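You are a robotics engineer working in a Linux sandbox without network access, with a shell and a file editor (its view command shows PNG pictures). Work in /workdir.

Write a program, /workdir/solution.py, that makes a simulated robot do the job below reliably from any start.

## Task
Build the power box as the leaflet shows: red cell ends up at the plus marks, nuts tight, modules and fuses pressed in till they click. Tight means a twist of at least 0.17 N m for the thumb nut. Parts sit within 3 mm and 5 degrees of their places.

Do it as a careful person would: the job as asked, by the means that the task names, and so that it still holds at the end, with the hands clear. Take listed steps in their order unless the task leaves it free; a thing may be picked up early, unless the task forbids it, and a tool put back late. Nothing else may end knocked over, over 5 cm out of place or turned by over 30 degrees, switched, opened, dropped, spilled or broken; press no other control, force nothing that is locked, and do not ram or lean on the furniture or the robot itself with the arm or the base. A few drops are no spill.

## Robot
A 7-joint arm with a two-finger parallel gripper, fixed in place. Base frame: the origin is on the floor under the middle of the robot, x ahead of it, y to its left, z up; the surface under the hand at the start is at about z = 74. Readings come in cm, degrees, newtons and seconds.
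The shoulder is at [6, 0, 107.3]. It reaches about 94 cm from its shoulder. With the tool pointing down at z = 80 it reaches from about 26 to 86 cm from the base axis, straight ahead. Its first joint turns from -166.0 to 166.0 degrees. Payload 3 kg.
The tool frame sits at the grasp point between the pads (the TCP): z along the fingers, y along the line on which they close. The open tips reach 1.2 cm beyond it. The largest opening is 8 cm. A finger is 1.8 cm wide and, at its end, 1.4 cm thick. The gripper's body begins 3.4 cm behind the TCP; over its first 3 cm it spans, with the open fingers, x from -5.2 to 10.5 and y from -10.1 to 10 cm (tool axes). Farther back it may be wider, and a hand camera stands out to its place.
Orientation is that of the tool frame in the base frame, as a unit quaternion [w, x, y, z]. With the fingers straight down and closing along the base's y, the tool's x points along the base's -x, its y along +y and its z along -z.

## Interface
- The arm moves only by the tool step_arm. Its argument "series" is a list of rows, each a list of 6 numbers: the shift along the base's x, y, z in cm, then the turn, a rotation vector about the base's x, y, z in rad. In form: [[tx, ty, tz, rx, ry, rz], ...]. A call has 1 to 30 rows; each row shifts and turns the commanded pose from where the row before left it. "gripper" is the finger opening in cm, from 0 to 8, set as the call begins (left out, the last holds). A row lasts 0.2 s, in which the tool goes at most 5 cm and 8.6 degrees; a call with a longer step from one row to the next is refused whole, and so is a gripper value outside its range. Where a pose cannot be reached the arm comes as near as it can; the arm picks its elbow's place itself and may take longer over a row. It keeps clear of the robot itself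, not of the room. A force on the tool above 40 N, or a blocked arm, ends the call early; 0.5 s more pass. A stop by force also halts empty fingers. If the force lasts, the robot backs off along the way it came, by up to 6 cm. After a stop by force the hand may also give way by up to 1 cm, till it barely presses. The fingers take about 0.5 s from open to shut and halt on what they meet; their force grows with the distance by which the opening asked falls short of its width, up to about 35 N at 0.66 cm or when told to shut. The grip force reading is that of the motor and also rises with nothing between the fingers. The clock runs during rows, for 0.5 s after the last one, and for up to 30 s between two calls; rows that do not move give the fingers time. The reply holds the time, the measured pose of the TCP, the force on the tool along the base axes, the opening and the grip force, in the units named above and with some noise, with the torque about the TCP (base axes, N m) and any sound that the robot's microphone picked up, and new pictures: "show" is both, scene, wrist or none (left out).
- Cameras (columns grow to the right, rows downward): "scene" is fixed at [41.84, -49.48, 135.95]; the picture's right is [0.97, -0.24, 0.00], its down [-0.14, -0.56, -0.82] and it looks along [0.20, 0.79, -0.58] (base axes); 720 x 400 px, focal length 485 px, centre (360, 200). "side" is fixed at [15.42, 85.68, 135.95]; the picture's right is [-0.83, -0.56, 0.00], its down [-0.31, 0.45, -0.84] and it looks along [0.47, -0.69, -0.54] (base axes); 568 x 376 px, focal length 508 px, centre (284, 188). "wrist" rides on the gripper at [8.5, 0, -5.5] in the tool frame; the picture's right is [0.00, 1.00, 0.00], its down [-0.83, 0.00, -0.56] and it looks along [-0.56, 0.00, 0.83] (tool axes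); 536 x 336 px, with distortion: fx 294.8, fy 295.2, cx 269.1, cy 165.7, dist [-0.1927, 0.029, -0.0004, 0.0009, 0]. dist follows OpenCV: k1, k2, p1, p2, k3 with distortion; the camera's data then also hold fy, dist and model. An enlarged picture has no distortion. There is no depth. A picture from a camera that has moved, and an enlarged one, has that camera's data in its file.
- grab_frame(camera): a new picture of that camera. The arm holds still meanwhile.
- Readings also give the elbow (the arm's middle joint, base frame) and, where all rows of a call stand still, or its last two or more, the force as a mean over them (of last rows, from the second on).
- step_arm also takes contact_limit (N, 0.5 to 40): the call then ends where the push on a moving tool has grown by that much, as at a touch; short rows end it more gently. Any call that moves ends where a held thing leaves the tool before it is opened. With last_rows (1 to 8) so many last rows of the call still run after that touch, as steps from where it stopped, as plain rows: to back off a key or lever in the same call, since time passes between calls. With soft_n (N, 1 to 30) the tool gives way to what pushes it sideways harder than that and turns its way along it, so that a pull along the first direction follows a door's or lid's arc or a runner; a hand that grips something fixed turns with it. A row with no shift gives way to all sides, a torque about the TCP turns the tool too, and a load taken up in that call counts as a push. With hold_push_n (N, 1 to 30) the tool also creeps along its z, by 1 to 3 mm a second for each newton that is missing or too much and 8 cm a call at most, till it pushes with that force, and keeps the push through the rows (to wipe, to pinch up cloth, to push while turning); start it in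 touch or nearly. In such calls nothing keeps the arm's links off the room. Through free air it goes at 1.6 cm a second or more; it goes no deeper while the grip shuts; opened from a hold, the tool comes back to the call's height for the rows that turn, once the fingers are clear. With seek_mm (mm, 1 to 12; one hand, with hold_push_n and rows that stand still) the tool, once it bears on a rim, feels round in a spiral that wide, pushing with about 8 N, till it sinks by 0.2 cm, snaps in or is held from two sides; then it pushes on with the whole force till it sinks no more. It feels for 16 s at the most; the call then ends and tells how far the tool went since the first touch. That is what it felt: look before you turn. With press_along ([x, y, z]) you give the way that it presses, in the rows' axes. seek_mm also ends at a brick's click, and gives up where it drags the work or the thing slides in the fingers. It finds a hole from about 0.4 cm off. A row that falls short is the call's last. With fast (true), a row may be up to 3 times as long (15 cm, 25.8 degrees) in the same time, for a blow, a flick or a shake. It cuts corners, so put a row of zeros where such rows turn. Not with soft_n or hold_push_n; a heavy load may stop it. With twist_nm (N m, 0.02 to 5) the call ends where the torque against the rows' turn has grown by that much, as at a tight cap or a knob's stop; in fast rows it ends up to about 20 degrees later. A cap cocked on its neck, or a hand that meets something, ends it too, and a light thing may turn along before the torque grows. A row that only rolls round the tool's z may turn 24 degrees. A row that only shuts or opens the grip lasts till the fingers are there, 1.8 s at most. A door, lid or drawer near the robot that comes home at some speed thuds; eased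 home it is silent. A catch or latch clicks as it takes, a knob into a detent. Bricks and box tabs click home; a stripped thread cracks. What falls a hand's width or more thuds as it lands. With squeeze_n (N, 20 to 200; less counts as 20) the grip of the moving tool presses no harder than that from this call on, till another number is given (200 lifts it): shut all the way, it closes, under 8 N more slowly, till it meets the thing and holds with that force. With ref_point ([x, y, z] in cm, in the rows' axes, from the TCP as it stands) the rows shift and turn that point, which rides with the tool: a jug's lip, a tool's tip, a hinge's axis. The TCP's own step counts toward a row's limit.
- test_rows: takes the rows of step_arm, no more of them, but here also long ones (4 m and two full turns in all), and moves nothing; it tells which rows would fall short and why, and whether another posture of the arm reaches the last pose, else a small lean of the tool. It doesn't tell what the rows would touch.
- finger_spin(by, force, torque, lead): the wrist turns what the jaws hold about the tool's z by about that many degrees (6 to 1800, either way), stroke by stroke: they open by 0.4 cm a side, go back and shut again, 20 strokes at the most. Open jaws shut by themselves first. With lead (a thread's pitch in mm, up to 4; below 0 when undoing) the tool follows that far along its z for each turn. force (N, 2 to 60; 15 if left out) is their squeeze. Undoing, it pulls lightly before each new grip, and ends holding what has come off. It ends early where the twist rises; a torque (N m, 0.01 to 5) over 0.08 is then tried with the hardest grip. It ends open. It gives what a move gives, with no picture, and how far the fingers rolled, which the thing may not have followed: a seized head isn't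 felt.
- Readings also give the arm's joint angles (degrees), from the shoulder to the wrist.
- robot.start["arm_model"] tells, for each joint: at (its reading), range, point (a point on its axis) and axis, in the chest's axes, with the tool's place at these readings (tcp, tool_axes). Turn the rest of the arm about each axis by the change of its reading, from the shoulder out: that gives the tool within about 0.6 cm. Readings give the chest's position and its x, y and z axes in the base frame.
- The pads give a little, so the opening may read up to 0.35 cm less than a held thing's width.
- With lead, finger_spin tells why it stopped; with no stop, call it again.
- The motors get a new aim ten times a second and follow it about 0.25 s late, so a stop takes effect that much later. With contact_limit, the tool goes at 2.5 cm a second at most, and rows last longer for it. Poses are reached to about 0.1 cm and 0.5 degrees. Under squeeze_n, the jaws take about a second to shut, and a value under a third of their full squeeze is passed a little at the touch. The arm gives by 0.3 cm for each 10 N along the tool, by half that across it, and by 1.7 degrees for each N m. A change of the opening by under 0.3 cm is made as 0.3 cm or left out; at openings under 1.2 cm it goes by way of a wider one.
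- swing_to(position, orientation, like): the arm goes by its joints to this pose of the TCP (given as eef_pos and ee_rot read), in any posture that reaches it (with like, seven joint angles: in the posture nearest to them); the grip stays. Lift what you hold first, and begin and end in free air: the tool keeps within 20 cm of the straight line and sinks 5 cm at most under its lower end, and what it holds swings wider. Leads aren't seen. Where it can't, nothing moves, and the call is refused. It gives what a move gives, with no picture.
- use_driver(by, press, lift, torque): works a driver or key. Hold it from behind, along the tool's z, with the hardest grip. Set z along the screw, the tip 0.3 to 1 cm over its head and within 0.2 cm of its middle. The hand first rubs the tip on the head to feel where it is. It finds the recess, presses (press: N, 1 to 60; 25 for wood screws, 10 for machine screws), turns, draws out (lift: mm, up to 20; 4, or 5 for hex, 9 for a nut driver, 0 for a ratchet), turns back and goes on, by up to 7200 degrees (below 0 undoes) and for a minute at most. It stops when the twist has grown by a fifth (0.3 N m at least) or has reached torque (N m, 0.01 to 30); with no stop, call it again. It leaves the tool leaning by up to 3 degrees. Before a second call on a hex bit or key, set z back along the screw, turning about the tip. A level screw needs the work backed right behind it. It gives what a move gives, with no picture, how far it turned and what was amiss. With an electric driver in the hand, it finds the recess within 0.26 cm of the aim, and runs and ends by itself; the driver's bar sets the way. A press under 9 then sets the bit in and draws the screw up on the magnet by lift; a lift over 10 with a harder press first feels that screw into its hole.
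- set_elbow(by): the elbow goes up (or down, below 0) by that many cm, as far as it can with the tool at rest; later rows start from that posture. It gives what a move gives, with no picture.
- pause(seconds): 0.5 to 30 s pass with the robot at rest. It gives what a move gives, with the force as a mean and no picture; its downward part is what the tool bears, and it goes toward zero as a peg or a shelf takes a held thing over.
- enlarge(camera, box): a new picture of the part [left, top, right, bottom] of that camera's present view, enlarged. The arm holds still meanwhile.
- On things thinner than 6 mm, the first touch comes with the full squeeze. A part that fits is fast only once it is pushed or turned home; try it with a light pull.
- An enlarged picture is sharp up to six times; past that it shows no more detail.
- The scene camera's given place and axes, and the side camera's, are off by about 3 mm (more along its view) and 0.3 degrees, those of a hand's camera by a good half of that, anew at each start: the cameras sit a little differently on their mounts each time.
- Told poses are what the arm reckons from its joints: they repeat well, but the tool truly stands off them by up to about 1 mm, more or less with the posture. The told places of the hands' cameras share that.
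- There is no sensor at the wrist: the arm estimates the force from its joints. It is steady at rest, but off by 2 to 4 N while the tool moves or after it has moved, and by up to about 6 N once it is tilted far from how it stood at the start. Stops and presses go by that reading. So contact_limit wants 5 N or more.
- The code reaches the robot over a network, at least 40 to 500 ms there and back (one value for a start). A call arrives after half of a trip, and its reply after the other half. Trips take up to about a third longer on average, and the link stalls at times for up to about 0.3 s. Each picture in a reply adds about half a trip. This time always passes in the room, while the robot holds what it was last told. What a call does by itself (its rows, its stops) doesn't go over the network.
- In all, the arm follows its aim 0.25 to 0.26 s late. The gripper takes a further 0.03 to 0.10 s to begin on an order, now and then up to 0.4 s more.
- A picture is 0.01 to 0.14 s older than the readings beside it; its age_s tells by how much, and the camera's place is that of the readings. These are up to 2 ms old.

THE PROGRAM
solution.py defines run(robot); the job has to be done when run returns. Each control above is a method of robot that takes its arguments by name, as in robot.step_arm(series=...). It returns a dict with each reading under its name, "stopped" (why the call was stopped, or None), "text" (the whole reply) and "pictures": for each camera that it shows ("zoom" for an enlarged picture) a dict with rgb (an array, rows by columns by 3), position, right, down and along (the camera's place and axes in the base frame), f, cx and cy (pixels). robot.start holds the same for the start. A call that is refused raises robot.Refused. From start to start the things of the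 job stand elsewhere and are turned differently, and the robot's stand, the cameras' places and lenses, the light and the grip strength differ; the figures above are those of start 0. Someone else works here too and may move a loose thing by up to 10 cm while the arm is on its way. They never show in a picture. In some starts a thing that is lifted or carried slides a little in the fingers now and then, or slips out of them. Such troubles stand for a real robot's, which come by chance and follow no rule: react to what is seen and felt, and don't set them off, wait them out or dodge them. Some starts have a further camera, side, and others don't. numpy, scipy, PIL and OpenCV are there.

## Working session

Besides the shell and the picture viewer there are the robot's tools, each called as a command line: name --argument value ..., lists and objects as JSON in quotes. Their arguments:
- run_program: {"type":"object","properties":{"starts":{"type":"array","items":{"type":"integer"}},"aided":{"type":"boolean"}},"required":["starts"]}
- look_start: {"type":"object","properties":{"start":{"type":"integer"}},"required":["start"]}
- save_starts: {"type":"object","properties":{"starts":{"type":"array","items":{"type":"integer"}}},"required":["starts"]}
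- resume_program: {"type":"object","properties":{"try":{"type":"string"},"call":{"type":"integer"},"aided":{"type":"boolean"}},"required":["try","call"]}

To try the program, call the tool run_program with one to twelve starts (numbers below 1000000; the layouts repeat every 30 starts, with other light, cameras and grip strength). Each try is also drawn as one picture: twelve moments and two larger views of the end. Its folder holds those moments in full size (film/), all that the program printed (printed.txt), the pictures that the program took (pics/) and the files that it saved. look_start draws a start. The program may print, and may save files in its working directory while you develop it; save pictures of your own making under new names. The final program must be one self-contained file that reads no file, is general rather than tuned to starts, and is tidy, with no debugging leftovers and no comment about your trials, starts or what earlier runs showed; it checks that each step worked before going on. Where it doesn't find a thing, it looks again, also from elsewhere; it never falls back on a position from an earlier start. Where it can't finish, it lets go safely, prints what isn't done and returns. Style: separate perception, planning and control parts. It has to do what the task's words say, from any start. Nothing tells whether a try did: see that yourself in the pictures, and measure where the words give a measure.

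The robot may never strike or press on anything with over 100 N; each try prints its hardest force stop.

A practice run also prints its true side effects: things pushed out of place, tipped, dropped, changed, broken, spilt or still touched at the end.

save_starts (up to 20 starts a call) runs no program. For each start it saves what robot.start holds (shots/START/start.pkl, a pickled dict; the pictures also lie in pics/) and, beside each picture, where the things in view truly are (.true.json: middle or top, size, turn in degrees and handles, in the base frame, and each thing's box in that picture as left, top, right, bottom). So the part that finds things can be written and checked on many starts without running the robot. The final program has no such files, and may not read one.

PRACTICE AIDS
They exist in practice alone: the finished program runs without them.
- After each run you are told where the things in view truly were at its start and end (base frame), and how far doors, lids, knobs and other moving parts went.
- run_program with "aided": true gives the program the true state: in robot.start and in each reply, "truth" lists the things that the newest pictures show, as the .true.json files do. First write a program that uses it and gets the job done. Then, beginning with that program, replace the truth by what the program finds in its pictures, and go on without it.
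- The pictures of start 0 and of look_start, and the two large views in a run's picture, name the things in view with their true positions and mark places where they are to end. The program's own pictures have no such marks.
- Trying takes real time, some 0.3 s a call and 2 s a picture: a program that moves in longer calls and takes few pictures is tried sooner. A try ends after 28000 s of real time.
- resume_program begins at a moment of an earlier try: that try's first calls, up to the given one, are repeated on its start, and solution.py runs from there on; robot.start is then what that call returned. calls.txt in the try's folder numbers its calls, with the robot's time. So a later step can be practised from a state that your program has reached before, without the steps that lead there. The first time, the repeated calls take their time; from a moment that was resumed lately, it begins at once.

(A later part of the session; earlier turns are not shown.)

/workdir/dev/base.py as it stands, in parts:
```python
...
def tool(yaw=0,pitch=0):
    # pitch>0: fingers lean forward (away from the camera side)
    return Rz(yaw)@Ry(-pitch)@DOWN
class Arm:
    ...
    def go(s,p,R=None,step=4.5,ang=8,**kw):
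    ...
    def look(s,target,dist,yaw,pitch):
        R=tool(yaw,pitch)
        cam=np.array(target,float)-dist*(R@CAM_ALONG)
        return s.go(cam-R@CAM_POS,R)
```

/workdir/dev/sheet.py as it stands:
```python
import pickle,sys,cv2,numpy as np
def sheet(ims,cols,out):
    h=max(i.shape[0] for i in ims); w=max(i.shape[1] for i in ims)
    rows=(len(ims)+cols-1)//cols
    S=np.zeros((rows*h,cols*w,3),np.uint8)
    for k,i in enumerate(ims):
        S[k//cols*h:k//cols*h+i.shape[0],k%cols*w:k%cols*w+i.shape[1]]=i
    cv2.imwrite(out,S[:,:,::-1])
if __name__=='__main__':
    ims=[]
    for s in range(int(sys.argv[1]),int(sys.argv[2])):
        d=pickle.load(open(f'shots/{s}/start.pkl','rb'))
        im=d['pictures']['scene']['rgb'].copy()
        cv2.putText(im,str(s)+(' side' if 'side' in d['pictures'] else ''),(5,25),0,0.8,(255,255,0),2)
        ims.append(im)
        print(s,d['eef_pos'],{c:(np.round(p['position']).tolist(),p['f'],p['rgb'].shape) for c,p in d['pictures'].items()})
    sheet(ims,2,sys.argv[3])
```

View /workdir/view/a.png

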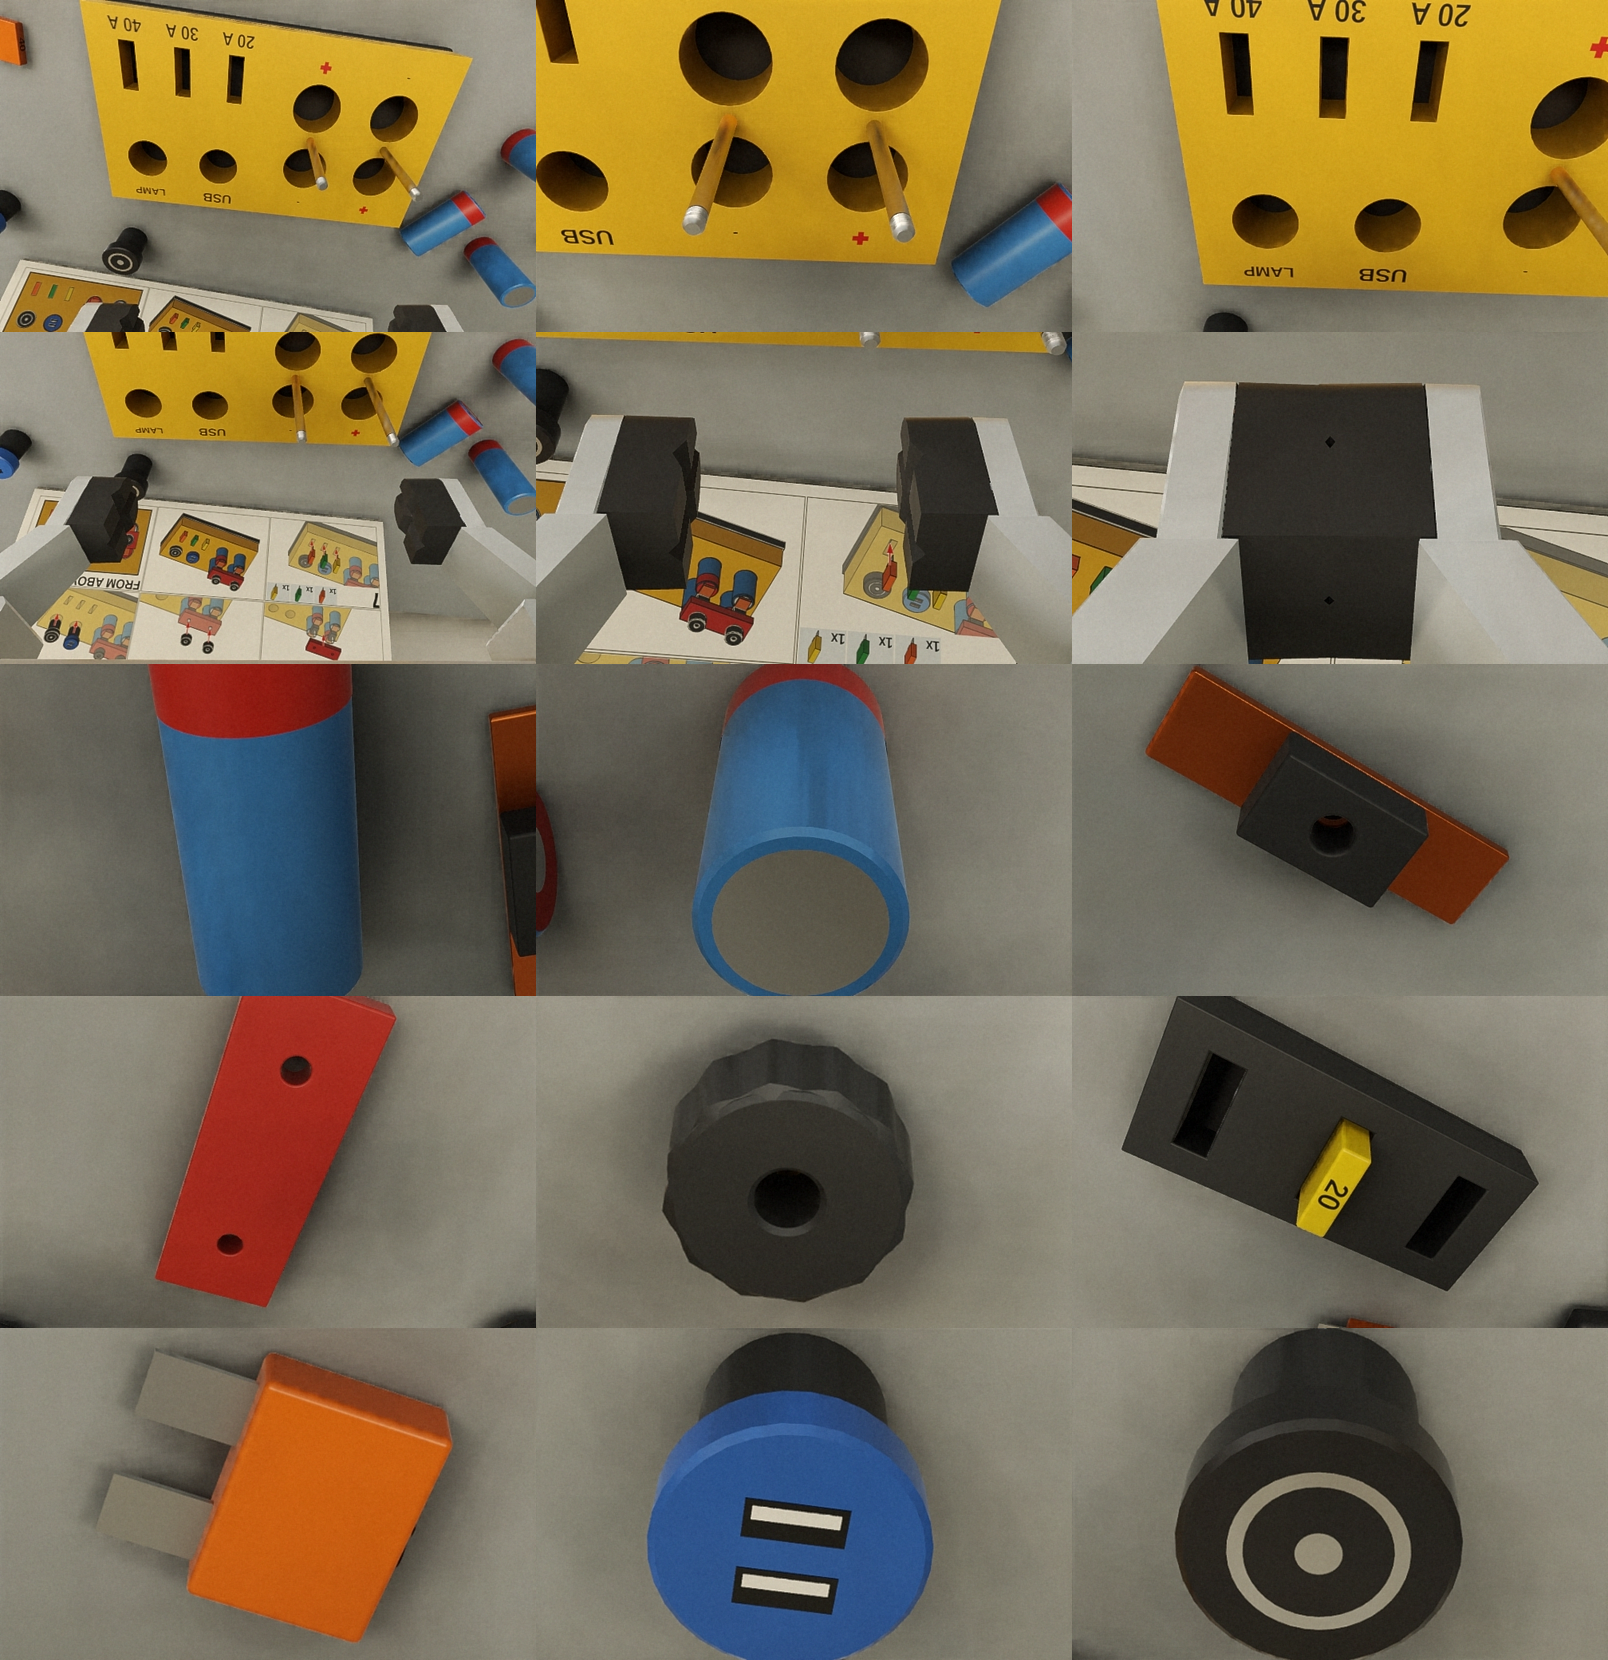

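```bash
cd /workdir; mkdir -p src; cat > src/10_geometry.py <<'E'
"""Builds the power box: cells, links, clamp plate, thumb nuts, modules, fuses.

Lengths are in cm, angles in degrees, and poses are 4 x 4 matrices in the base frame.
The file has five parts: geometry, models, perception, planning and control, and the job.
"""
import itertools

import cv2
import numpy as np
from scipy.spatial import ConvexHull, cKDTree
from scipy.spatial.transform import Rotation


# ======================================================================================
# Geometry
# ======================================================================================

X, Y, Z = np.eye(3)


class Trouble(Exception):
    """A step did not work out; the text says what was seen or felt."""


def unit(v):
    return np.asarray(v, float) / np.linalg.norm(v)


def turn(axis, degrees):
    """The pose that turns about an axis through the origin."""
    return pose(rotation=Rotation.from_rotvec(unit(axis) * np.radians(degrees)).as_matrix())


def pose(position=(0, 0, 0), rotation=np.eye(3)):
    m = np.eye(4)
    m[:3, :3], m[:3, 3] = rotation, position
    return m


def shift(x=0.0, y=0.0, z=0.0):
    return pose((x, y, z))


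def inverse(m):
    return pose(-m[:3, :3].T @ m[:3, 3], m[:3, :3].T)


def apply(m, points):
    return np.asarray(points, float) @ m[:3, :3].T + m[:3, 3]


def nudged(m, step):
    """The pose shifted by step[:3] and turned about its own origin by the vector step[3:]."""
    return pose(m[:3, 3] + step[:3], Rotation.from_rotvec(step[3:]).as_matrix() @ m[:3, :3])


def difference(a, b):
    """The step for which nudged(a, step) is b."""
    return np.r_[b[:3, 3] - a[:3, 3], Rotation.from_matrix(b[:3, :3] @ a[:3, :3].T).as_rotvec()]


def apart(a, b):
    """Distance and angle between two poses."""
    step = difference(a, b)
    return np.linalg.norm(step[:3]), np.degrees(np.linalg.norm(step[3:]))


def between(a, b, length, angle):
    """Poses on the straight way from a to b (without a), at most a length and an angle apart."""
    far, wide = apart(a, b)
    count = int(max(1, np.ceil(far / length), np.ceil(wide / angle)))
    step = difference(a, b)
    return [nudged(a, step * (i + 1) / count) for i in range(count)]


def heading(v):
    return np.degrees(np.arctan2(v[1], v[0]))


def wrapped(degrees):
    return (degrees + 180.0) % 360.0 - 180.0


def angle_between(a, b):
    return np.degrees(np.arccos(np.clip(unit(a) @ unit(b), -1, 1)))


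class Solid:
    """A convex body of one colour. A mark is a flat print or the mouth of a hole."""

    def __init__(self, vertices, colour, mark=False):
        self.vertices, self.colour, self.mark = np.asarray(vertices, float), colour, mark
        self.planes = np.unique(ConvexHull(self.vertices).equations.round(7), axis=0)
        self.low, self.high = self.vertices.min(0), self.vertices.max(0)

    def entry(self, origin, rays):
        """How far along each ray the body begins; infinite where the ray misses it."""
        slope = rays @ self.planes[:, :3].T
        slope[np.abs(slope) < 1e-9] = 1e-9
        reach = -(self.planes[:, :3] @ origin + self.planes[:, 3]) / slope
        near = np.where(slope < 0, reach, -np.inf).max(1)
        far = np.where(slope > 0, reach, np.inf).min(1)
        return np.where((near <= far) & (near > 0), near, np.inf)

    def distance(self, points):
        """A lower bound of each point's distance from the body; negative inside."""
        return (points @ self.planes[:, :3].T + self.planes[:, 3]).max(1)


def block(x, y, z, colour, bevel=0.0, mark=False):
    """A box over three ranges, with bevelled edges."""
    middle = np.mean([x, y, z], axis=1)
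    half = np.abs(np.diff([x, y, z], axis=1)).ravel() / 2
    signs = np.array(list(itertools.product((-1, 1), repeat=3)))
    insets = bevel * (1 - np.eye(3)) if bevel else np.zeros((1, 3))
    return Solid(np.vstack([middle + signs * (half - inset) for inset in insets]), colour, mark)


def drum(radius, z, colour, bevels=(0.0, 0.0), at=(0.0, 0.0), mark=False, sides=32):
    """An upright cylinder over a range of z, with bevelled rims."""
    rings = [(radius, z[0] + bevels[0]), (radius, z[1] - bevels[1])]
    rings += [(radius - bevel, end) for bevel, end in zip(bevels, z) if bevel]
    a = np.arange(sides) * 2 * np.pi / sides
    return Solid(np.vstack([np.c_[at[0] + r * np.cos(a), at[1] + r * np.sin(a), np.full(sides, h)]
                            for r, h in rings]), colour, mark)


def film(level, layer=1):
    """The range of z of a mark on a face; a negative layer lies under the face."""
    return tuple(sorted((level + 0.002 * (layer - np.sign(layer)), level + 0.002 * layer)))


def disc(radius, level, colour, layer=1, at=(0.0, 0.0)):
    return drum(radius, film(level, layer), colour, at=at, mark=True, sides=32 if radius > 1 else 20)


def patch(at, size, level, colour, layer=1):
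    x, y = [(c - s / 2, c + s / 2) for c, s in zip(at, size)]
    return block(x, y, film(level, layer), colour, mark=True)


def span(size):
    return (-size / 2, size / 2)

E
cat > src/30_vision.py <<'E'

# ======================================================================================
# Perception: pictures, and fitting models to their edges
# ======================================================================================

def features(rgb):
    """Colour shares, which shading leaves alone, and the logarithm of the brightness."""
    total = rgb.sum(-1, keepdims=True) + 24.0
    return np.concatenate([3.0 * (rgb + 8.0) / total, np.log(total)], -1).astype(np.float32)


class View:
    """A picture without distortion, with the pose of its camera (x right, y down, z ahead)."""

    def __init__(self, picture, gain=(1.0, 1.0, 1.0), mounting=np.eye(4)):
        axes = np.c_[picture["right"], picture["down"], picture["along"]]
        self.told = pose(picture["position"], Rotation.from_matrix(axes).as_matrix())
        self.camera = self.told @ mounting
        self.f, self.centre = picture["f"], np.array([picture["cx"], picture["cy"]]) - 0.5
        self.rgb = np.asarray(picture["rgb"], np.float32) * np.float32(gain)
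        self.size = np.array(self.rgb.shape[1::-1])
        self.features = features(cv2.GaussianBlur(self.rgb, (0, 0), 0.8))

    @property
    def origin(self):
        return self.camera[:3, 3]

    def project(self, points):
        local = (np.asarray(points, float) - self.origin) @ self.camera[:3, :3]
        return self.f * local[..., :2] / np.maximum(local[..., 2:], 0.5) + self.centre

    def rays(self, pixels):
        flat = (np.asarray(pixels, float) - self.centre) / self.f
        return np.concatenate([flat, np.ones_like(flat[..., :1])], -1) @ self.camera[:3, :3].T

    def on_level(self, pixels, z):
        rays = self.rays(pixels)
        return self.origin + rays * ((z - self.origin[2]) / np.minimum(rays[..., 2:], -1e-3))

    def scale(self, point):
        """Pixels to the cm at a point."""
        return self.f / max((point - self.origin) @ self.camera[:3, 2], 1.0)

    def shows(self, pixels, border=0.0):
        return ((pixels >= border) & (pixels <= self.size - 1 - border)).all(-1)


def sample(image, pixels):
    return cv2.remap(image, pixels[..., 0].astype(np.float32), pixels[..., 1].astype(np.float32),
                     cv2.INTER_LINEAR, borderMode=cv2.BORDER_REPLICATE)


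def trace(view, pixels, bodies):
    """The solid that each pixel shows among (solids, pose) pairs, or None for the table."""
    rays = view.rays(pixels)
    depth, hit = np.full(len(pixels), np.inf), np.full(len(pixels), -1)
    every = []
    for solids, where in bodies:
        origin, local = apply(inverse(where), view.origin), rays @ where[:3, :3]
        for solid in solids:
            outline = view.project(apply(where, solid.vertices))
            near = np.flatnonzero(((pixels >= outline.min(0)) & (pixels <= outline.max(0))).all(1))
            if len(near):
                entry = solid.entry(origin, local[near])
                nearer = entry < depth[near]
                depth[near[nearer]], hit[near[nearer]] = entry[nearer], len(every)
            every.append(solid)
    return hit, every


def expected_edges(view, solids, where, others, spacing=5.0):
    """Points on a model's visible colour edges, their outward normals and the change of colour."""
    owner, ends, share, normals = [], [], [], []
    for index, solid in enumerate(solids):
        flat = view.project(apply(where, solid.vertices))
        ring = cv2.convexHull(flat.astype(np.float32), returnPoints=False).ravel()
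        following = np.roll(ring, -1)
        sides = flat[following] - flat[ring]
        lengths = np.linalg.norm(sides, axis=1) + 1e-9
        total = np.cumsum(lengths)
        along = np.arange(spacing / 2, total[-1], max(spacing, total[-1] / 200))
        side = np.searchsorted(total, along)
        owner.append(np.full(len(side), index))
        ends.append(np.c_[ring[side], following[side]])
        share.append(1 - (total[side] - along) / lengths[side])
        normals.append(sides[side][:, ::-1] * (1, -1) / lengths[side, None])
    points = np.vstack([s.vertices[e[:, 0]] * (1 - t[:, None]) + s.vertices[e[:, 1]] * t[:, None]
                        for s, e, t in zip(solids, ends, share)])
    owner, normals = np.concatenate(owner), np.vstack(normals)
    pixels = view.project(apply(where, points))
    probes = np.vstack([pixels + normals * step for step in (-0.7, -2.5, 0.7, 3.0)])
    hit, every = trace(view, probes, [(solids, where)] + list(others))
    colours = np.array([COLOUR_NAMES.index(s.colour) for s in every] + [COLOUR_NAMES.index("table")])
    inner, deep, outer, wide = colours[hit].reshape(4, -1)
    keep = ((hit[:len(owner)] == owner) & (inner == deep) & (outer == wide) & view.shows(pixels, 4)
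            & np.isfinite(COLOUR_STEPS[inner, outer, 0]))
    source = np.c_[owner, np.vstack(ends), np.concatenate(share)]
    return points[keep], normals[keep], COLOUR_STEPS[inner, outer][keep], source[keep]


def locate_edges(view, pixels, normals, changes, reach):
    """Where the expected change of colour lies along each normal, and whether it was found."""
    steps = np.arange(-np.ceil(reach) - 4, np.ceil(reach) + 5)
    lines = pixels[:, None] + normals[:, None] * steps[None, :, None]
    aside = normals[:, None, ::-1] * (1.2, -1.2)
    profile = sum(sample(view.features, lines + k * aside) for k in (-1, 0, 1)) / 3
    level = np.einsum("nkc,nc->nk", profile, changes)
    rise = (level[:, :-4] - level[:, 4:])[:, 2:-2] * view.shows(lines[:, 4:-4], 2)
    peak = (rise >= np.roll(rise, 1, 1)) & (rise >= np.roll(rise, -1, 1))
    weight = np.minimum(rise, 0.9) * peak * np.exp(-0.5 * (steps[4:-4] / (0.9 * reach)) ** 2)
    best, rows = weight.argmax(1), np.arange(len(pixels))
    fine = np.arange(-2.75, 3.0, 0.5)
    lines = pixels[:, None] + normals[:, None] * (steps[4:-4][best, None] + fine)[..., None]
    colour = sum(sample(view.rgb, lines + k * aside) for k in (-1, 0, 1)) / 3
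    inner, outer = colour[:, :2].mean(1), colour[:, -2:].mean(1)
    contrast = inner - outer
    share = np.einsum("nkc,nc->nk", colour - outer[:, None], contrast) / ((contrast ** 2).sum(1, keepdims=True) + 1e-6)
    offset = steps[4:-4][best] - 3.0 + 0.5 * np.clip(share, -0.1, 1.1).sum(1)
    return offset, (rise[rows, best] > 0.22) & (weight[rows, best] > 0)


class Edges:
    """A model's edge points together with the places where a picture shows them."""

    def __init__(self, view, solids, where, others, reach):
        points, normals, changes, source = expected_edges(view, solids, where, others)
        self.view, self.expected = view, len(points)
        found, offset = np.zeros(0, bool), np.zeros(0)
        pixels = view.project(apply(where, points))
        if self.expected:
            offset, found = locate_edges(view, pixels, normals, changes, reach)
        self.points, self.normals, self.source = points[found], normals[found], source[found]
        self.seen = (pixels + normals * offset[:, None])[found]

    def misfit(self, where):
        return ((self.view.project(apply(where, self.points)) - self.seen) * self.normals).sum(1)

    def support(self, where, within):
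        return np.sum(np.abs(self.misfit(where)) < within) / max(self.expected, 12)


def robust_solve(misfit, start, spread, tolerance, rounds=6):
    """Least squares that discounts outliers; 'spread' is each unknown's prior spread about zero."""
    x = np.array(start, float)
    for _ in range(rounds):
        r = misfit(x)
        slopes = np.stack([(misfit(x + 1e-4 * e) - r) / 1e-4 for e in np.eye(len(x))], 1)
        weights = min(1.0, 60.0 / max(len(r), 1)) / (1 + (r / tolerance) ** 2) ** 2 / max(tolerance, 0.7) ** 2
        normal = slopes.T @ (slopes * weights[:, None]) + np.diag(1 / spread ** 2)
        x -= np.linalg.solve(normal, slopes.T @ (weights * r) + x / spread ** 2)
    return x


def fit(view, solids, guess, freedom, others=(), reach=0.4, axes=np.eye(3)):
    """Moves a model onto its edges. 'freedom' holds the prior spreads along and about 'axes'.

    Returns the pose and the share of the expected edges that the picture bears out.
    """
    spread = np.r_[freedom[:3], np.radians(freedom[3:])]

    def moved(x):
        return nudged(guess, np.r_[axes @ x[:3], axes @ x[3:]])

    x, scale = np.zeros(6), view.scale(guess[:3, 3])
    for pixels in np.geomspace(max(reach * scale, 3.0), 3.0, 4):
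        edges = Edges(view, solids, moved(x), others, pixels)
        x = robust_solve(lambda v: edges.misfit(moved(v)), x, spread, max(0.45 * pixels, 1.0), 4)
    return moved(x), edges.support(moved(x), max(1.3, 0.03 * scale))

E
cat > dev/dims.py <<'E'
import pickle,sys,numpy as np,cv2
sys.path.insert(0,'/workdir/dev')
exec(open('/workdir/src/10_geometry.py').read())
COLOURS = {"table":(105,105,105),"yellow":(185,145,15),"dull yellow":(110,78,12),"well":(80,55,12),"red":(160,35,28),"red hole":(70,18,14),
 "blue":(45,100,150),"navy":(35,70,145),"green":(25,115,40),"orange":(190,85,12),"copper":(125,52,15),"black":(42,42,42),"black hole":(14,14,14),
 "grey":(100,100,100),"white":(165,165,165),"unknown":None}
COLOUR_NAMES=list(COLOURS)
exec(open('/workdir/src/30_vision.py').read())
def steps():
    n=len(COLOURS); S=np.full((n,n,4),np.nan)
    for i,a in enumerate(COLOURS.values()):
        for j,b in enumerate(COLOURS.values()):
            if a is None or b is None: continue
            d=features(np.array(a,float))-features(np.array(b,float))
            if np.linalg.norm(d)<0.2: continue
            w=d*(1,1,1,0.15 if np.linalg.norm(d[:3])>0.45 else 1)
            S[i,j]=w/(w@d)
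    return S
COLOUR_STEPS=steps()
MOUNT=pose((8.5,0,-5.5),np.c_[Y,-unit([12.5,0,8.5]),unit([-8.5,0,12.5])])
out=pickle.load(open('/workdir/runs/008_start0/cal.pkl','rb'))
GAIN=(1,1.01,1.11)
def draw(view,solids,where,others=(),reach=4):
    im=np.clip(view.rgb*1.4,0,255).astype(np.uint8).copy()
    e=Edges(view,solids,where,others,reach)
    p,_,_,_=expected_edges(view,solids,where,others)
    for q in view.project(apply(where,p)): cv2.circle(im,tuple((q*16).round().astype(int)),12,(255,0,255),-1,cv2.LINE_AA,4)
    for q,r in zip(e.seen,e.misfit(where)): cv2.circle(im,tuple((q*16).round().astype(int)),12,(0,255,0) if abs(r)<1.3 else (0,255,255),-1,cv2.LINE_AA,4)
    return im
def fitdims(build,P0,free,views,place,reaches=(14,8,5,3,3),others=lambda v:(),pervw=None):
    """P0 dict; place(P,k,view)->pose; P may hold camera corrections m0..m5"""
    P=dict(P0); keys=list(free)
    def setcam(P):
        if 'm0' in P:
            M=nudged(np.eye(4),np.array([P['m%d'%i] for i in range(6)]))
            for v in views: v.camera=v.told@M
    for reach in reaches:
        setcam(P); sol=build(P)
        E=[Edges(v,sol,place(P,k,v),others(v),reach) for k,v in enumerate(views)]
        base=np.array([P0[k] for k in keys])
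        def mis(x):
            Q=dict(P); Q.update(zip(keys,base+x)); setcam(Q); s=build(Q); rs=[]
            off=np.cumsum([0]+[len(a.vertices) for a in s]); V=np.vstack([a.vertices for a in s])
            for k,e in enumerate(E):
                o=off[e.source[:,0].astype(int)]; t=e.source[:,3:]
                e.points=V[o+e.source[:,1].astype(int)]*(1-t)+V[o+e.source[:,2].astype(int)]*t
                rs.append(e.misfit(place(Q,k,e.view)))
            return np.concatenate(rs)
        x=robust_solve(mis,np.array([P[k] for k in keys])-base,np.array([free[k] for k in keys],float),max(1,reach*.45),3)
        r=mis(x); P.update(zip(keys,base+x))
    print('n',len(r),'exp',sum(e.expected for e in E),'med',np.median(np.abs(r)).round(2),'in',np.mean(np.abs(r)<1.3).round(2))
    print({k:round(float(P[k]),4 if k[0]=='m' else 3) for k in keys if not k.startswith('_')})
    return P
E
cat > dev/dims_case.py <<'E'
exec(open('/workdir/dev/dims.py').read())
from sheet import sheet
def case(P):
    h=P['h']
    s=[block(span(25),span(14),(0,P['b']),'black'),block(span(P['L']),span(P['W']),(P['b'],h-.002),'dull yellow'),patch((0,0),(P['L'],P['W']),h-.002,'yellow')]
    for x in (P['x1'],P['x2']):
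        for y in (P['y1'],P['y2']): s.append(disc(P['r'],h,'well',at=(x,y)))
        s.append(drum(P['pr'],(h,P['pz']),'unknown',at=(x,(P['y1']+P['y2'])/2),sides=12))
    for x in (P['u1'],P['u2']): s.append(disc(P['ur'],h,'well',at=(x,P['uy'])))
    for x in (P['f1'],P['f2'],P['f3']): s.append(patch((x,P['fy']),(P['fw'],P['fl']),h,'well'))
    return s
P=dict(h=4,b=.9,L=24.6,W=13.6,x1=-8.6,x2=-3,y1=-2.3,y2=2.3,r=1.66,pr=.35,pz=11.5,u1=3.7,u2=9.1,ur=1.45,uy=3,f1=2.8,f2=6.3,f3=9.8,fy=-3.5,fw=1,fl=3,px=65.7,py=19,yaw=-82,pz0=74,**{'m%d'%i:0 for i in range(6)})
views=[View(o[1],GAIN) for o in out if o[0]=='case']
for k in range(len(views)):
    for a in 'xyz': P['_%s%d'%(a,k)]=0
place=lambda P,k,v: shift(P['px']+P['_x%d'%k],P['py']+P['_y%d'%k],P['pz0']+P['_z%d'%k])@turn(Z,P['yaw'])
free={k:1 for k in P if k not in('pr','pz','pz0') and k[0]!='_'}
free.update({k:.15 for k in('m0','m1','m2')}); free.update({k:.004 for k in('m3','m4','m5')})
P=fitdims(case,P,free,views,place,(12,8,4))
free.update({k:.1 for k in P if k[0]=='_'})
P=fitdims(case,P,free,views,place,(4,3))
print(np.array([[P['_%s%d'%(a,k)] for a in 'xyz'] for k in range(len(views))]).round(3).T)
pickle.dump(P,open('/workdir/dev/caseP.pkl','wb'))
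sheet([draw(views[k],case(P),place(P,k,None)) for k in (0,2,5,7,8,10)],3,'/workdir/view/a.png')
E
time python3 dev/dims_case.py
```

```text
n 3764 exp 3765 med 0.36 in 0.95
{'h': 4.275, 'b': 0.939, 'L': 24.612, 'W': 13.604, 'x1': -8.588, 'x2': -2.979, 'y1': -2.336, 'y2': 2.276, 'r': 1.67, 'u1': 3.734, 'u2': 9.147, 'ur': 1.454, 'uy': 2.999, 'f1': 2.821, 'f2': 6.328, 'f3': 9.835, 'fy': -3.507, 'fw': 0.991, 'fl': 2.995, 'px': 65.675, 'py': 19.103, 'yaw': -81.926, 'm0': 0.0452, 'm1': 0.0379, 'm2': 0.035, 'm3': -0.0001, 'm4': 0.001, 'm5': -0.0035}
n 3770 exp 3770 med 0.14 in 0.98
{'h': 4.28, 'b': 0.921, 'L': 24.613, 'W': 13.595, 'x1': -8.592, 'x2': -2.983, 'y1': -2.314, 'y2': 2.294, 'r': 1.668, 'u1': 3.725, 'u2': 9.134, 'ur': 1.453, 'uy': 2.993, 'f1': 2.823, 'f2': 6.33, 'f3': 9.832, 'fy': -3.511, 'fw': 0.991, 'fl': 2.992, 'px': 65.673, 'py': 19.106, 'yaw': -81.939, 'm0': 0.0519, 'm1': 0.0465, 'm2': 0.0424, 'm3': 0.0002, 'm4': 0.001, 'm5': -0.005}
[[ 0.001  0.014  0.014  0.002  0.013 -0.035  0.011 -0.03   0.015 -0.018
   0.012]
 [ 0.021  0.024  0.017  0.012  0.024 -0.024 -0.007 -0.028 -0.005 -0.011
  -0.023]
 [-0.011 -0.008 -0.002  0.009  0.005 -0.002  0.006 -0.017  0.024 -0.008
   0.005]]
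real	0m4.008s
user	0m5.360s
sys	0m0.231s
```

View /workdir/view/a.png

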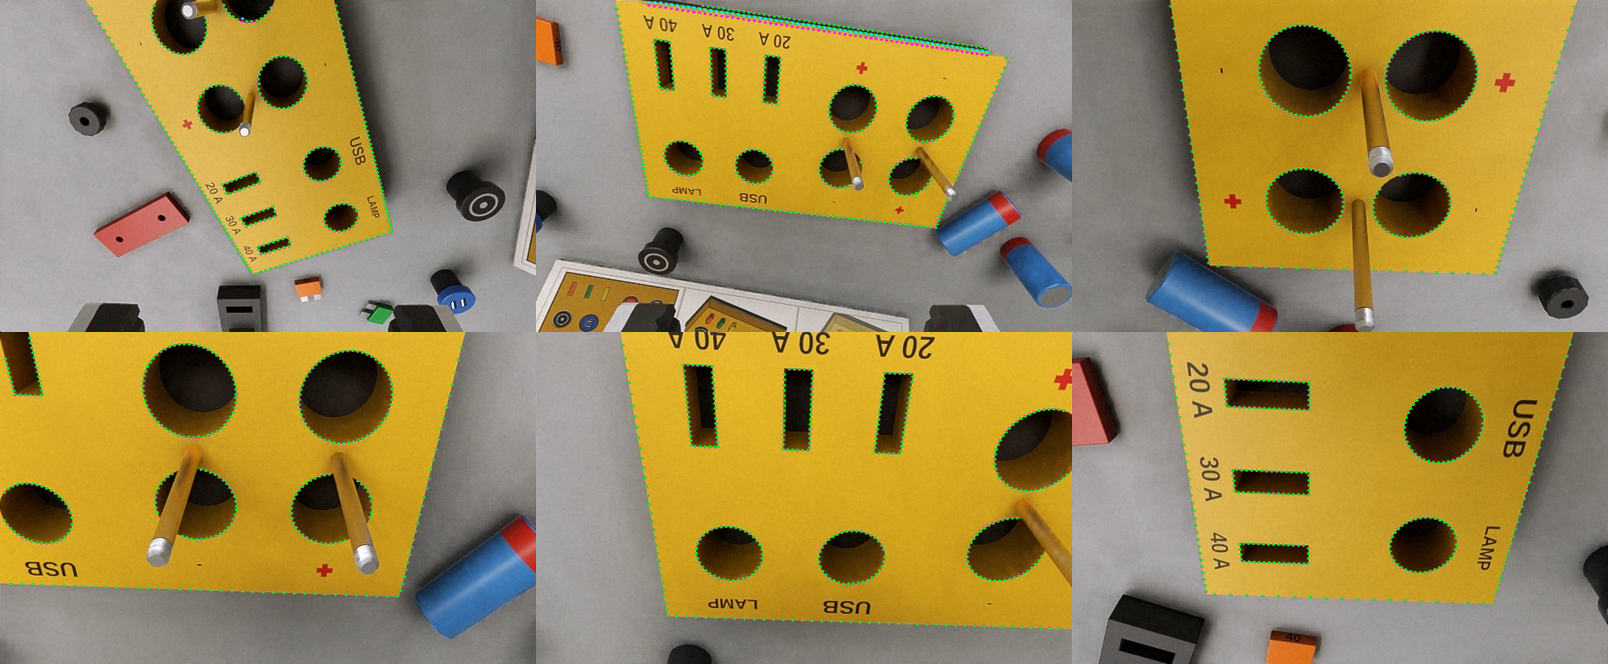

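```bash
cd /workdir; cat > dev/dims_parts.py <<'E'
exec(open('/workdir/dev/dims.py').read())
from sheet import sheet
CP=pickle.load(open('/workdir/dev/caseP.pkl','rb')); M=nudged(np.eye(4),np.array([CP['m%d'%i] for i in range(6)]))
ims=[]
def do(name,idx,build,P,fixed=(),pre=np.eye(4),reaches=(25,14,8,5,3,3),show=1,yawfree=True):
    print('==',name)
    views=[View(out[i][1],GAIN,M) for i in idx]
    for k in range(len(views)):
        for a in 'xyz': P['_%s%d'%(a,k)]=0
    P.setdefault('pz',74)
    place=lambda P,k,v: shift(P['px']+P['_x%d'%k],P['py']+P['_y%d'%k],P['pz']+P['_z%d'%k])@turn(Z,P['yaw'])@pre
    free={k:(.3 if k[0]!='_' else .015) for k in P if k not in fixed}
    free['yaw']=5 if yawfree else 1e-3
    P=fitdims(build,P,free,views,place,reaches)
    ims.append(draw(views[show],build(P),place(P,show,None)))
def cell(P):
    r,c=P['r'],P['c']; L=7
    return [drum(r,(0,P['b0']),'blue',(c,0)),drum(r,(P['b0'],L-c),'red'),drum(r,(L-c,L),'blue',(0,c)),disc(P['rm'],0,'grey',-1),disc(P['rr'],L,'red'),disc(.65,L,'grey',2)]
do('cell up',[17,18,19],cell,dict(r=1.6,c=.1,b0=5.5,rm=1.3,rr=1.4,px=70.8,py=37.7,yaw=0),pre=shift(z=7)@turn(X,180),fixed=('rr',),yawfree=False) if 0 else None
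print([ (i,np.round(View(out[i][1]).on_level(np.array([268.,166]),75),1)) for i in range(14,20)])
T={}
do('cell down',[17,18,19],cell,dict(r=1.6,c=.1,b0=5.5,rm=1.3,rr=1.4,px=62.2,py=41.0,yaw=0),pre=shift(z=7)@turn(X,180),fixed=('rr',),yawfree=False)
do('cell lying',[14,15,16],cell,dict(r=1.6,c=.1,b0=5.5,rm=1.3,rr=1.4,px=66.1,py=51.3,yaw=173),pre=shift(z=1.6)@turn(Y,90)@shift(z=-3.5),fixed=('rr',),show=0)
def link(P): return [block(span(P['w']),span(P['l']),(0,P['t']),'copper',.03),block(span(P['bw']),span(P['bl']),(P['t'],P['h']),'black',.04),disc(P['r'],P['h'],'black hole')]
do('link',[20,21,22],link,dict(w=1.8,l=6.6,t=.2,bw=1.8,bl=2.8,h=1.3,r=.38,px=50.7,py=42,yaw=27),fixed=('pz',))
def plate(P): return [block(span(P['l']),span(P['w']),(0,P['h']),'red',.04)]+[disc(P['r'],P['h'],'red hole',at=(s*P['d'],0)) for s in (-1,1)]
do('plate',[23,24,25],plate,dict(l=9.6,w=3.6,h=1,r=.38,d=2.8,px=50.3,py=11.5,yaw=15))
def nut(P): return [drum(P['R'],(0,P['h']),'black',(P['c'],P['c'])),disc(P['r'],P['h'],'black hole')]
do('nut',[26,27,28],nut,dict(R=1.17,h=1.7,c=.1,r=.33,px=51.4,py=22.8,yaw=0),fixed=('pz',),yawfree=False)
def holder(P): return [block(span(P['l']),span(P['w']),(0,P['h']),'black',.04)]+[patch((s*P['d'],0),(P['sw'],P['sl']),P['h'],'black hole') for s in (-1,1)]
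do('holder',[29,30,31],holder,dict(l=11.6,w=5,h=2.2,d=3.7,sw=1.1,sl=3.1,px=56,py=-5.2,yaw=-103),fixed=('pz',))
def fuse(P): return [block(span(P['t']),span(P['w']),(P['b'],3.4),'orange',P['c'])]+[block(span(.1),(s*P['y0'],s*P['y1']),(0,P['b']),'grey') for s in (-1,1)]
do('fuse',[32,33,34],fuse,dict(t=.9,w=2.9,b=1.3,c=.06,y0=.4,y1=1.2,px=65.3,py=-2.1,yaw=89),pre=shift(z=.45)@turn(Y,90)@shift(z=-1.7),fixed=('pz',))
def usb(P): return [drum(P['r'],(0,P['s']),'black',(P['c0'],0)),drum(P['R'],(P['s'],P['h']),'navy',(0,P['c']))]+[patch((0,s*P['d']),(P['sl'],P['sw']),P['h'],'black hole') for s in (-1,1)]+[patch((0,s*P['d']+P['o']),(P['tl'],P['tw']),P['h'],'white',2) for s in (-1,1)]
do('usb',[35,36,37],usb,dict(r=1.4,s=3.0,c0=.1,R=1.8,h=4,c=.08,d=.5,sl=1.35,sw=.55,o=.07,tl=1.15,tw=.22,px=80.7,py=-4.1,yaw=99),fixed=('pz',))
def lamp(P): return [drum(P['r'],(0,P['s']),'black',(P['c0'],0)),drum(P['R'],(P['s'],P['h']),'black',(0,P['c'])),disc(P['r1'],P['h'],'white'),disc(P['r2'],P['h'],'black',2),disc(P['r3'],P['h'],'white',3)]
do('lamp',[38,39,40],lamp,dict(r=1.4,s=3.0,c0=.1,R=1.8,h=4,c=.08,r1=1.15,r2=.95,r3=.3,px=81.9,py=8.4,yaw=0),fixed=('pz',),yawfree=False)
print('fingers')
views=[View(out[i][1],GAIN,M) for i in (13,)]
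def fing(P): return [block((P['x0'],P['x1']),span(2*P['p']),(P['z0'],P['z1']),'black')]+[block((P['x0'],P['x1']),(s*P['p'],s*P['q']),(P['z0'],P['z1']),'white') for s in (-1,1)]
place=lambda P,k,v: v.told@inverse(MOUNT)@shift(y=P['py'])
P=dict(x0=-.9,x1=.9,p=.95,q=1.45,z0=-.9,z1=.9,py=0)
ims.append(draw(views[0],fing(P),place(P,0,views[0]),reach=25))
sheet(ims,3,'/workdir/view/a.png')
E
time python3 dev/dims_parts.py
```

```text
[(14, array([66.6, 51.3, 75. ])), (15, array([66.3, 51.6, 75. ])), (16, array([65.9, 51.7, 75. ])), (17, array([63.6, 40.7, 75. ])), (18, array([63.1, 42.4, 75. ])), (19, array([61.3, 42.3, 75. ]))]
== cell down
n 770 exp 788 med 0.28 in 0.96
{'r': 1.605, 'c': 0.114, 'b0': 5.657, 'rm': 1.305, 'px': 62.135, 'py': 41.082, 'yaw': 0.0, 'pz': 73.8}
== cell lying
n 645 exp 647 med 0.18 in 0.99
{'r': 1.61, 'c': 0.13, 'b0': 5.617, 'rm': 1.296, 'px': 66.06, 'py': 51.367, 'yaw': 173.016, 'pz': 73.736}
== link
n 730 exp 794 med 0.33 in 0.84
{'w': 1.85, 'l': 6.589, 't': 0.13, 'bw': 1.716, 'bl': 2.785, 'h': 1.142, 'r': 0.381, 'px': 50.642, 'py': 42.034, 'yaw': 27.212}
== plate
n 633 exp 633 med 0.2 in 1.0
{'l': 9.591, 'w': 3.575, 'h': 1.028, 'r': 0.379, 'd': 2.805, 'px': 50.277, 'py': 11.607, 'yaw': 14.386, 'pz': 73.816}
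== nut
n 440 exp 619 med 0.93 in 0.6
{'R': 1.261, 'h': 1.522, 'c': 0.061, 'r': 0.338, 'px': 51.363, 'py': 22.922, 'yaw': -0.0}
== holder
n 814 exp 821 med 0.27 in 0.93
{'l': 11.607, 'w': 5.013, 'h': 2.076, 'd': 4.004, 'sw': 1.073, 'sl': 3.089, 'px': 56.085, 'py': -5.156, 'yaw': -103.202}
== fuse
n 384 exp 512 med 0.19 in 0.78
{'t': 0.807, 'w': 2.979, 'b': 1.236, 'c': 0.132, 'y0': 0.359, 'y1': 1.163, 'px': 65.265, 'py': -1.98, 'yaw': 89.056}
== usb
n 1165 exp 1182 med 0.19 in 0.95
{'r': 1.456, 's': 2.798, 'c0': 0.032, 'R': 1.804, 'h': 3.829, 'c': 0.125, 'd': 0.501, 'sl': 1.311, 'sw': 0.548, 'o': 0.086, 'tl': 1.12, 'tw': 0.197, 'px': 80.749, 'py': -4.047, 'yaw': 99.222}
== lamp
n 1145 exp 1174 med 0.35 in 0.92
{'r': 1.453, 's': 2.809, 'c0': 0.031, 'R': 1.8, 'h': 3.834, 'c': 0.12, 'r1': 1.155, 'r2': 0.955, 'r3': 0.304, 'px': 81.937, 'py': 8.458, 'yaw': -0.0}
fingers
real	0m6.774s
user	0m6.786s
sys	0m0.140s
```

View /workdir/view/a.png

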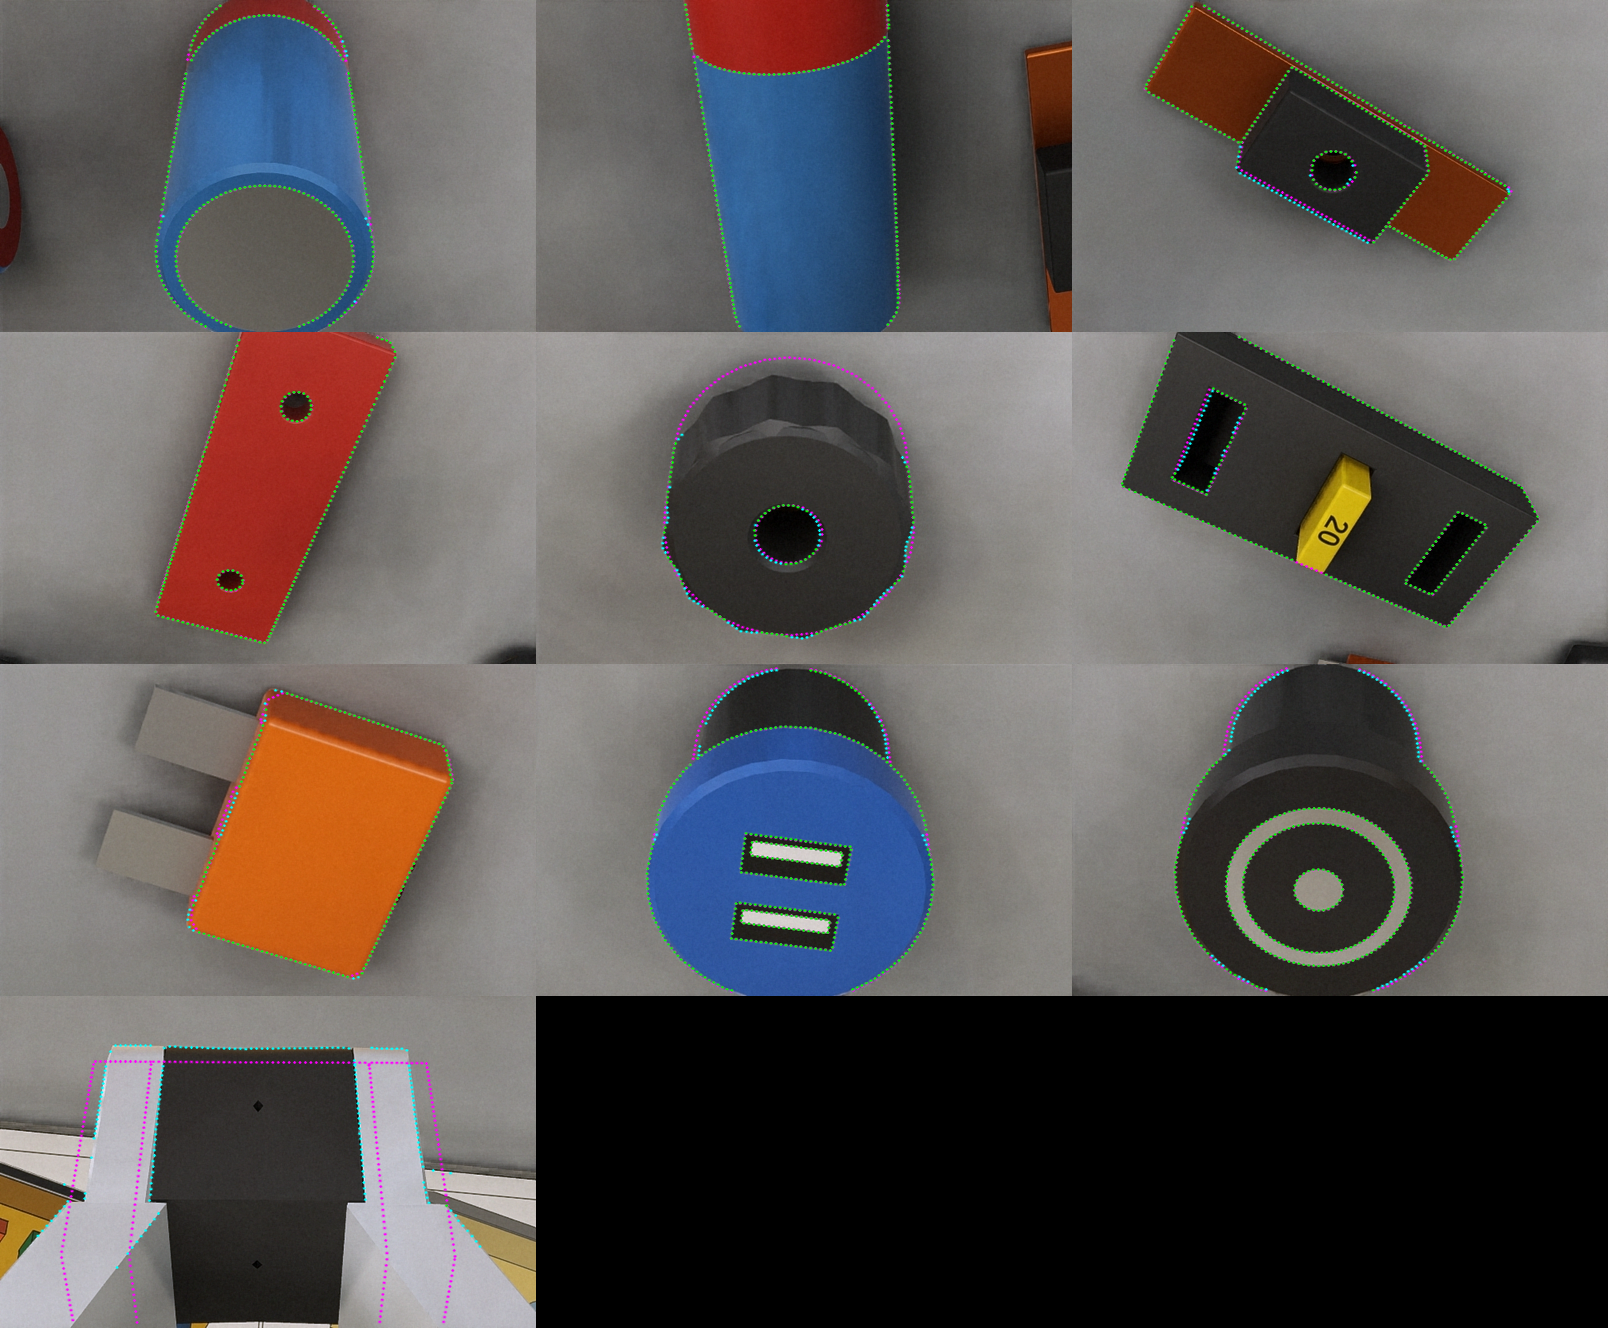

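```bash
cd /workdir; cat > dev/rep.py <<'E'
E
cat dev/base.py > solution.py; cat >> solution.py <<'E'
def run(robot):
    a=Arm(robot); out=[]
    def zoom(tag,w,cy=166,cx=269):
        h=w*336/536
        z=robot.enlarge(camera='wrist',box=[int(cx-w/2),max(0,int(cy-h/2)),int(cx+w/2),min(336,int(cy+h/2))])
        out.append((tag,z['pictures']['zoom'],{k:a.last[k] for k in ('eef_pos','ee_rot','joint angles','finger_gap')}))
    def settle():
        a.last=robot.step_arm(series=[[0]*6]*2)
    c=np.array([65.7,19,78.])
    a.go([55,19,105],tool(0,0))
    for yaw,pitch in ((10,25),(10,-25),(10,-45),(-80,-45),(-80,20),(-30,0),(100,20),(100,-45)):
        a.go([60,19,105],tool(yaw,pitch/2))
        a.look(c,34 if pitch>0 else 26,yaw,pitch); settle(); print(a.last['eef_pos'],a.last['joint angles'])
        zoom('case',330,150)
    a.go([50,19,100],tool(10,0))
    for g in (8,5,3,0):
        a.last=robot.step_arm(series=[[0]*6]*6,gripper=g); print(a.last['finger_gap'],a.last['gripper_force'])
        zoom('fingers',{8:380,5:270,3:200,0:130}[g],270)
    robot.step_arm(series=[[0]*6]*3,gripper=8)
    T=robot.start['truth']
    for i,w,yaw in ((9,70,20),(6,130,30),(12,80,0),(13,100,-20)):
        t=T[i]; c=np.array(t['centre'])
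        a.go([a.p[0],a.p[1],98])
        a.go([c[0]-10,c[1],98],tool(yaw,38))
        a.look(c,26,yaw,38); settle()
        zoom(t['name'],w,166)
    a.go([a.p[0],a.p[1],100])
    a.go([45,19,100],tool(8,35))
    a.look([65.7,25,83],30,8,35); settle(); zoom('posts',130)
    pickle.dump(out,open('cal.pkl','wb'))
E
```

```text
(no output)
```

run_program --starts '[0]' --aided true

```text
start 0: the program ran to its end; ended at 90 s after 68 calls; force stops 0; side effects: none; picture: runs/009_start0/film.png
truly, at the start (base frame, cm): power box case middle [65.7, 19.0, 79.8], turned -82.0 degrees; battery cell middle [62.2, 41.0, 77.5], turned 30.0 degrees; battery cell middle [70.8, 37.7, 75.6], turned -121.0 degrees; battery cell middle [66.1, 51.3, 75.6], turned -97.0 degrees; battery cell middle [73.3, 44.7, 77.5], turned 29.0 degrees; copper link middle [69.1, 56.4, 74.6], turned 90.0 degrees; copper link middle [50.7, 42.0, 74.6], turned 27.0 degrees; clamp plate middle [50.3, 11.5, 74.5], turned 15.0 degrees; thumb nut middle [50.6, 33.8, 74.8], turned 94.0 degrees; thumb nut middle [51.4, 22.8, 74.8], turned -38.0 degrees; yellow fuse middle [56.0, -5.2, 76.1], turned -103.0 degrees; green fuse middle [72.7, -8.0, 74.4], turned 147.0 degrees; orange fuse middle [65.3, -2.1, 74.4], turned -91.0 degrees; usb module middle [80.7, -4.1, 76.0], turned 99.0 degrees; lamp module middle [81.9, 8.4, 76.0], turned -37.0 degrees; fuse holder middle [56.0, -5.2, 75.1], turned -103.0 degrees
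truly, at the end (base frame, cm): power box case middle [65.7, 19.0, 79.8], turned -82.0 degrees; battery cell middle [62.2, 41.0, 77.5], turned 30.0 degrees; battery cell middle [70.8, 37.7, 75.6], turned -121.0 degrees; battery cell middle [66.1, 51.3, 75.6], turned -97.0 degrees; battery cell middle [73.3, 44.7, 77.5], turned 29.0 degrees; copper link middle [69.1, 56.4, 74.6], turned 90.0 degrees; copper link middle [50.7, 42.0, 74.6], turned 27.0 degrees; clamp plate middle [50.3, 11.5, 74.5], turned 15.0 degrees; thumb nut middle [50.6, 33.8, 74.8], turned 94.0 degrees; thumb nut middle [51.4, 22.8, 74.8], turned -38.0 degrees; yellow fuse middle [56.0, -5.2, 76.1], turned -103.0 degrees; green fuse middle [72.7, -8.0, 74.4], turned 147.0 degrees; orange fuse middle [65.3, -2.1, 74.4], turned -91.0 degrees; usb module middle [80.7, -4.1, 76.0], turned 99.0 degrees; lamp module middle [81.9, 8.4, 76.0], turned -37.0 degrees; fuse holder middle [56.0, -5.2, 75.1], turned -103.0 degrees
[46.92, 15.66, 94.13] [6.9, -10.3, 10.7, 162.4, -24.3, 3.3, 31.9]
[66.98, 19.16, 95.1] [17.7, 39.1, -1.6, 76.4, 3.7, 89.2, 5.1]
[68.39, 19.76, 97.45] [16.2, 64.3, -0.3, 29.7, 4.6, 123.3, 7.3]
[62.59, 11.59, 97.47] [9.9, 15.7, -8.7, 114.9, 44.5, 64.6, 56.0]
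[58.25, 35.9, 99.57] [70.9, 32.4, -36.8, 91.7, -6.0, 74.5, 118.7]
[56.12, 21.63, 97.93] [63.1, 5.6, -38.7, 128.9, -3.9, 42.5, 57.3]
[64.38, 1.23, 99.57] [45.4, 26.7, -58.8, 108.3, 49.4, 77.4, -132.8]
[60.03, 25.51, 97.51] [90.7, 47.0, -68.1, 103.8, 7.6, 67.4, -77.1]
8.0 0.2
4.99 0.1
2.99 0.2
0.0 26.9
```

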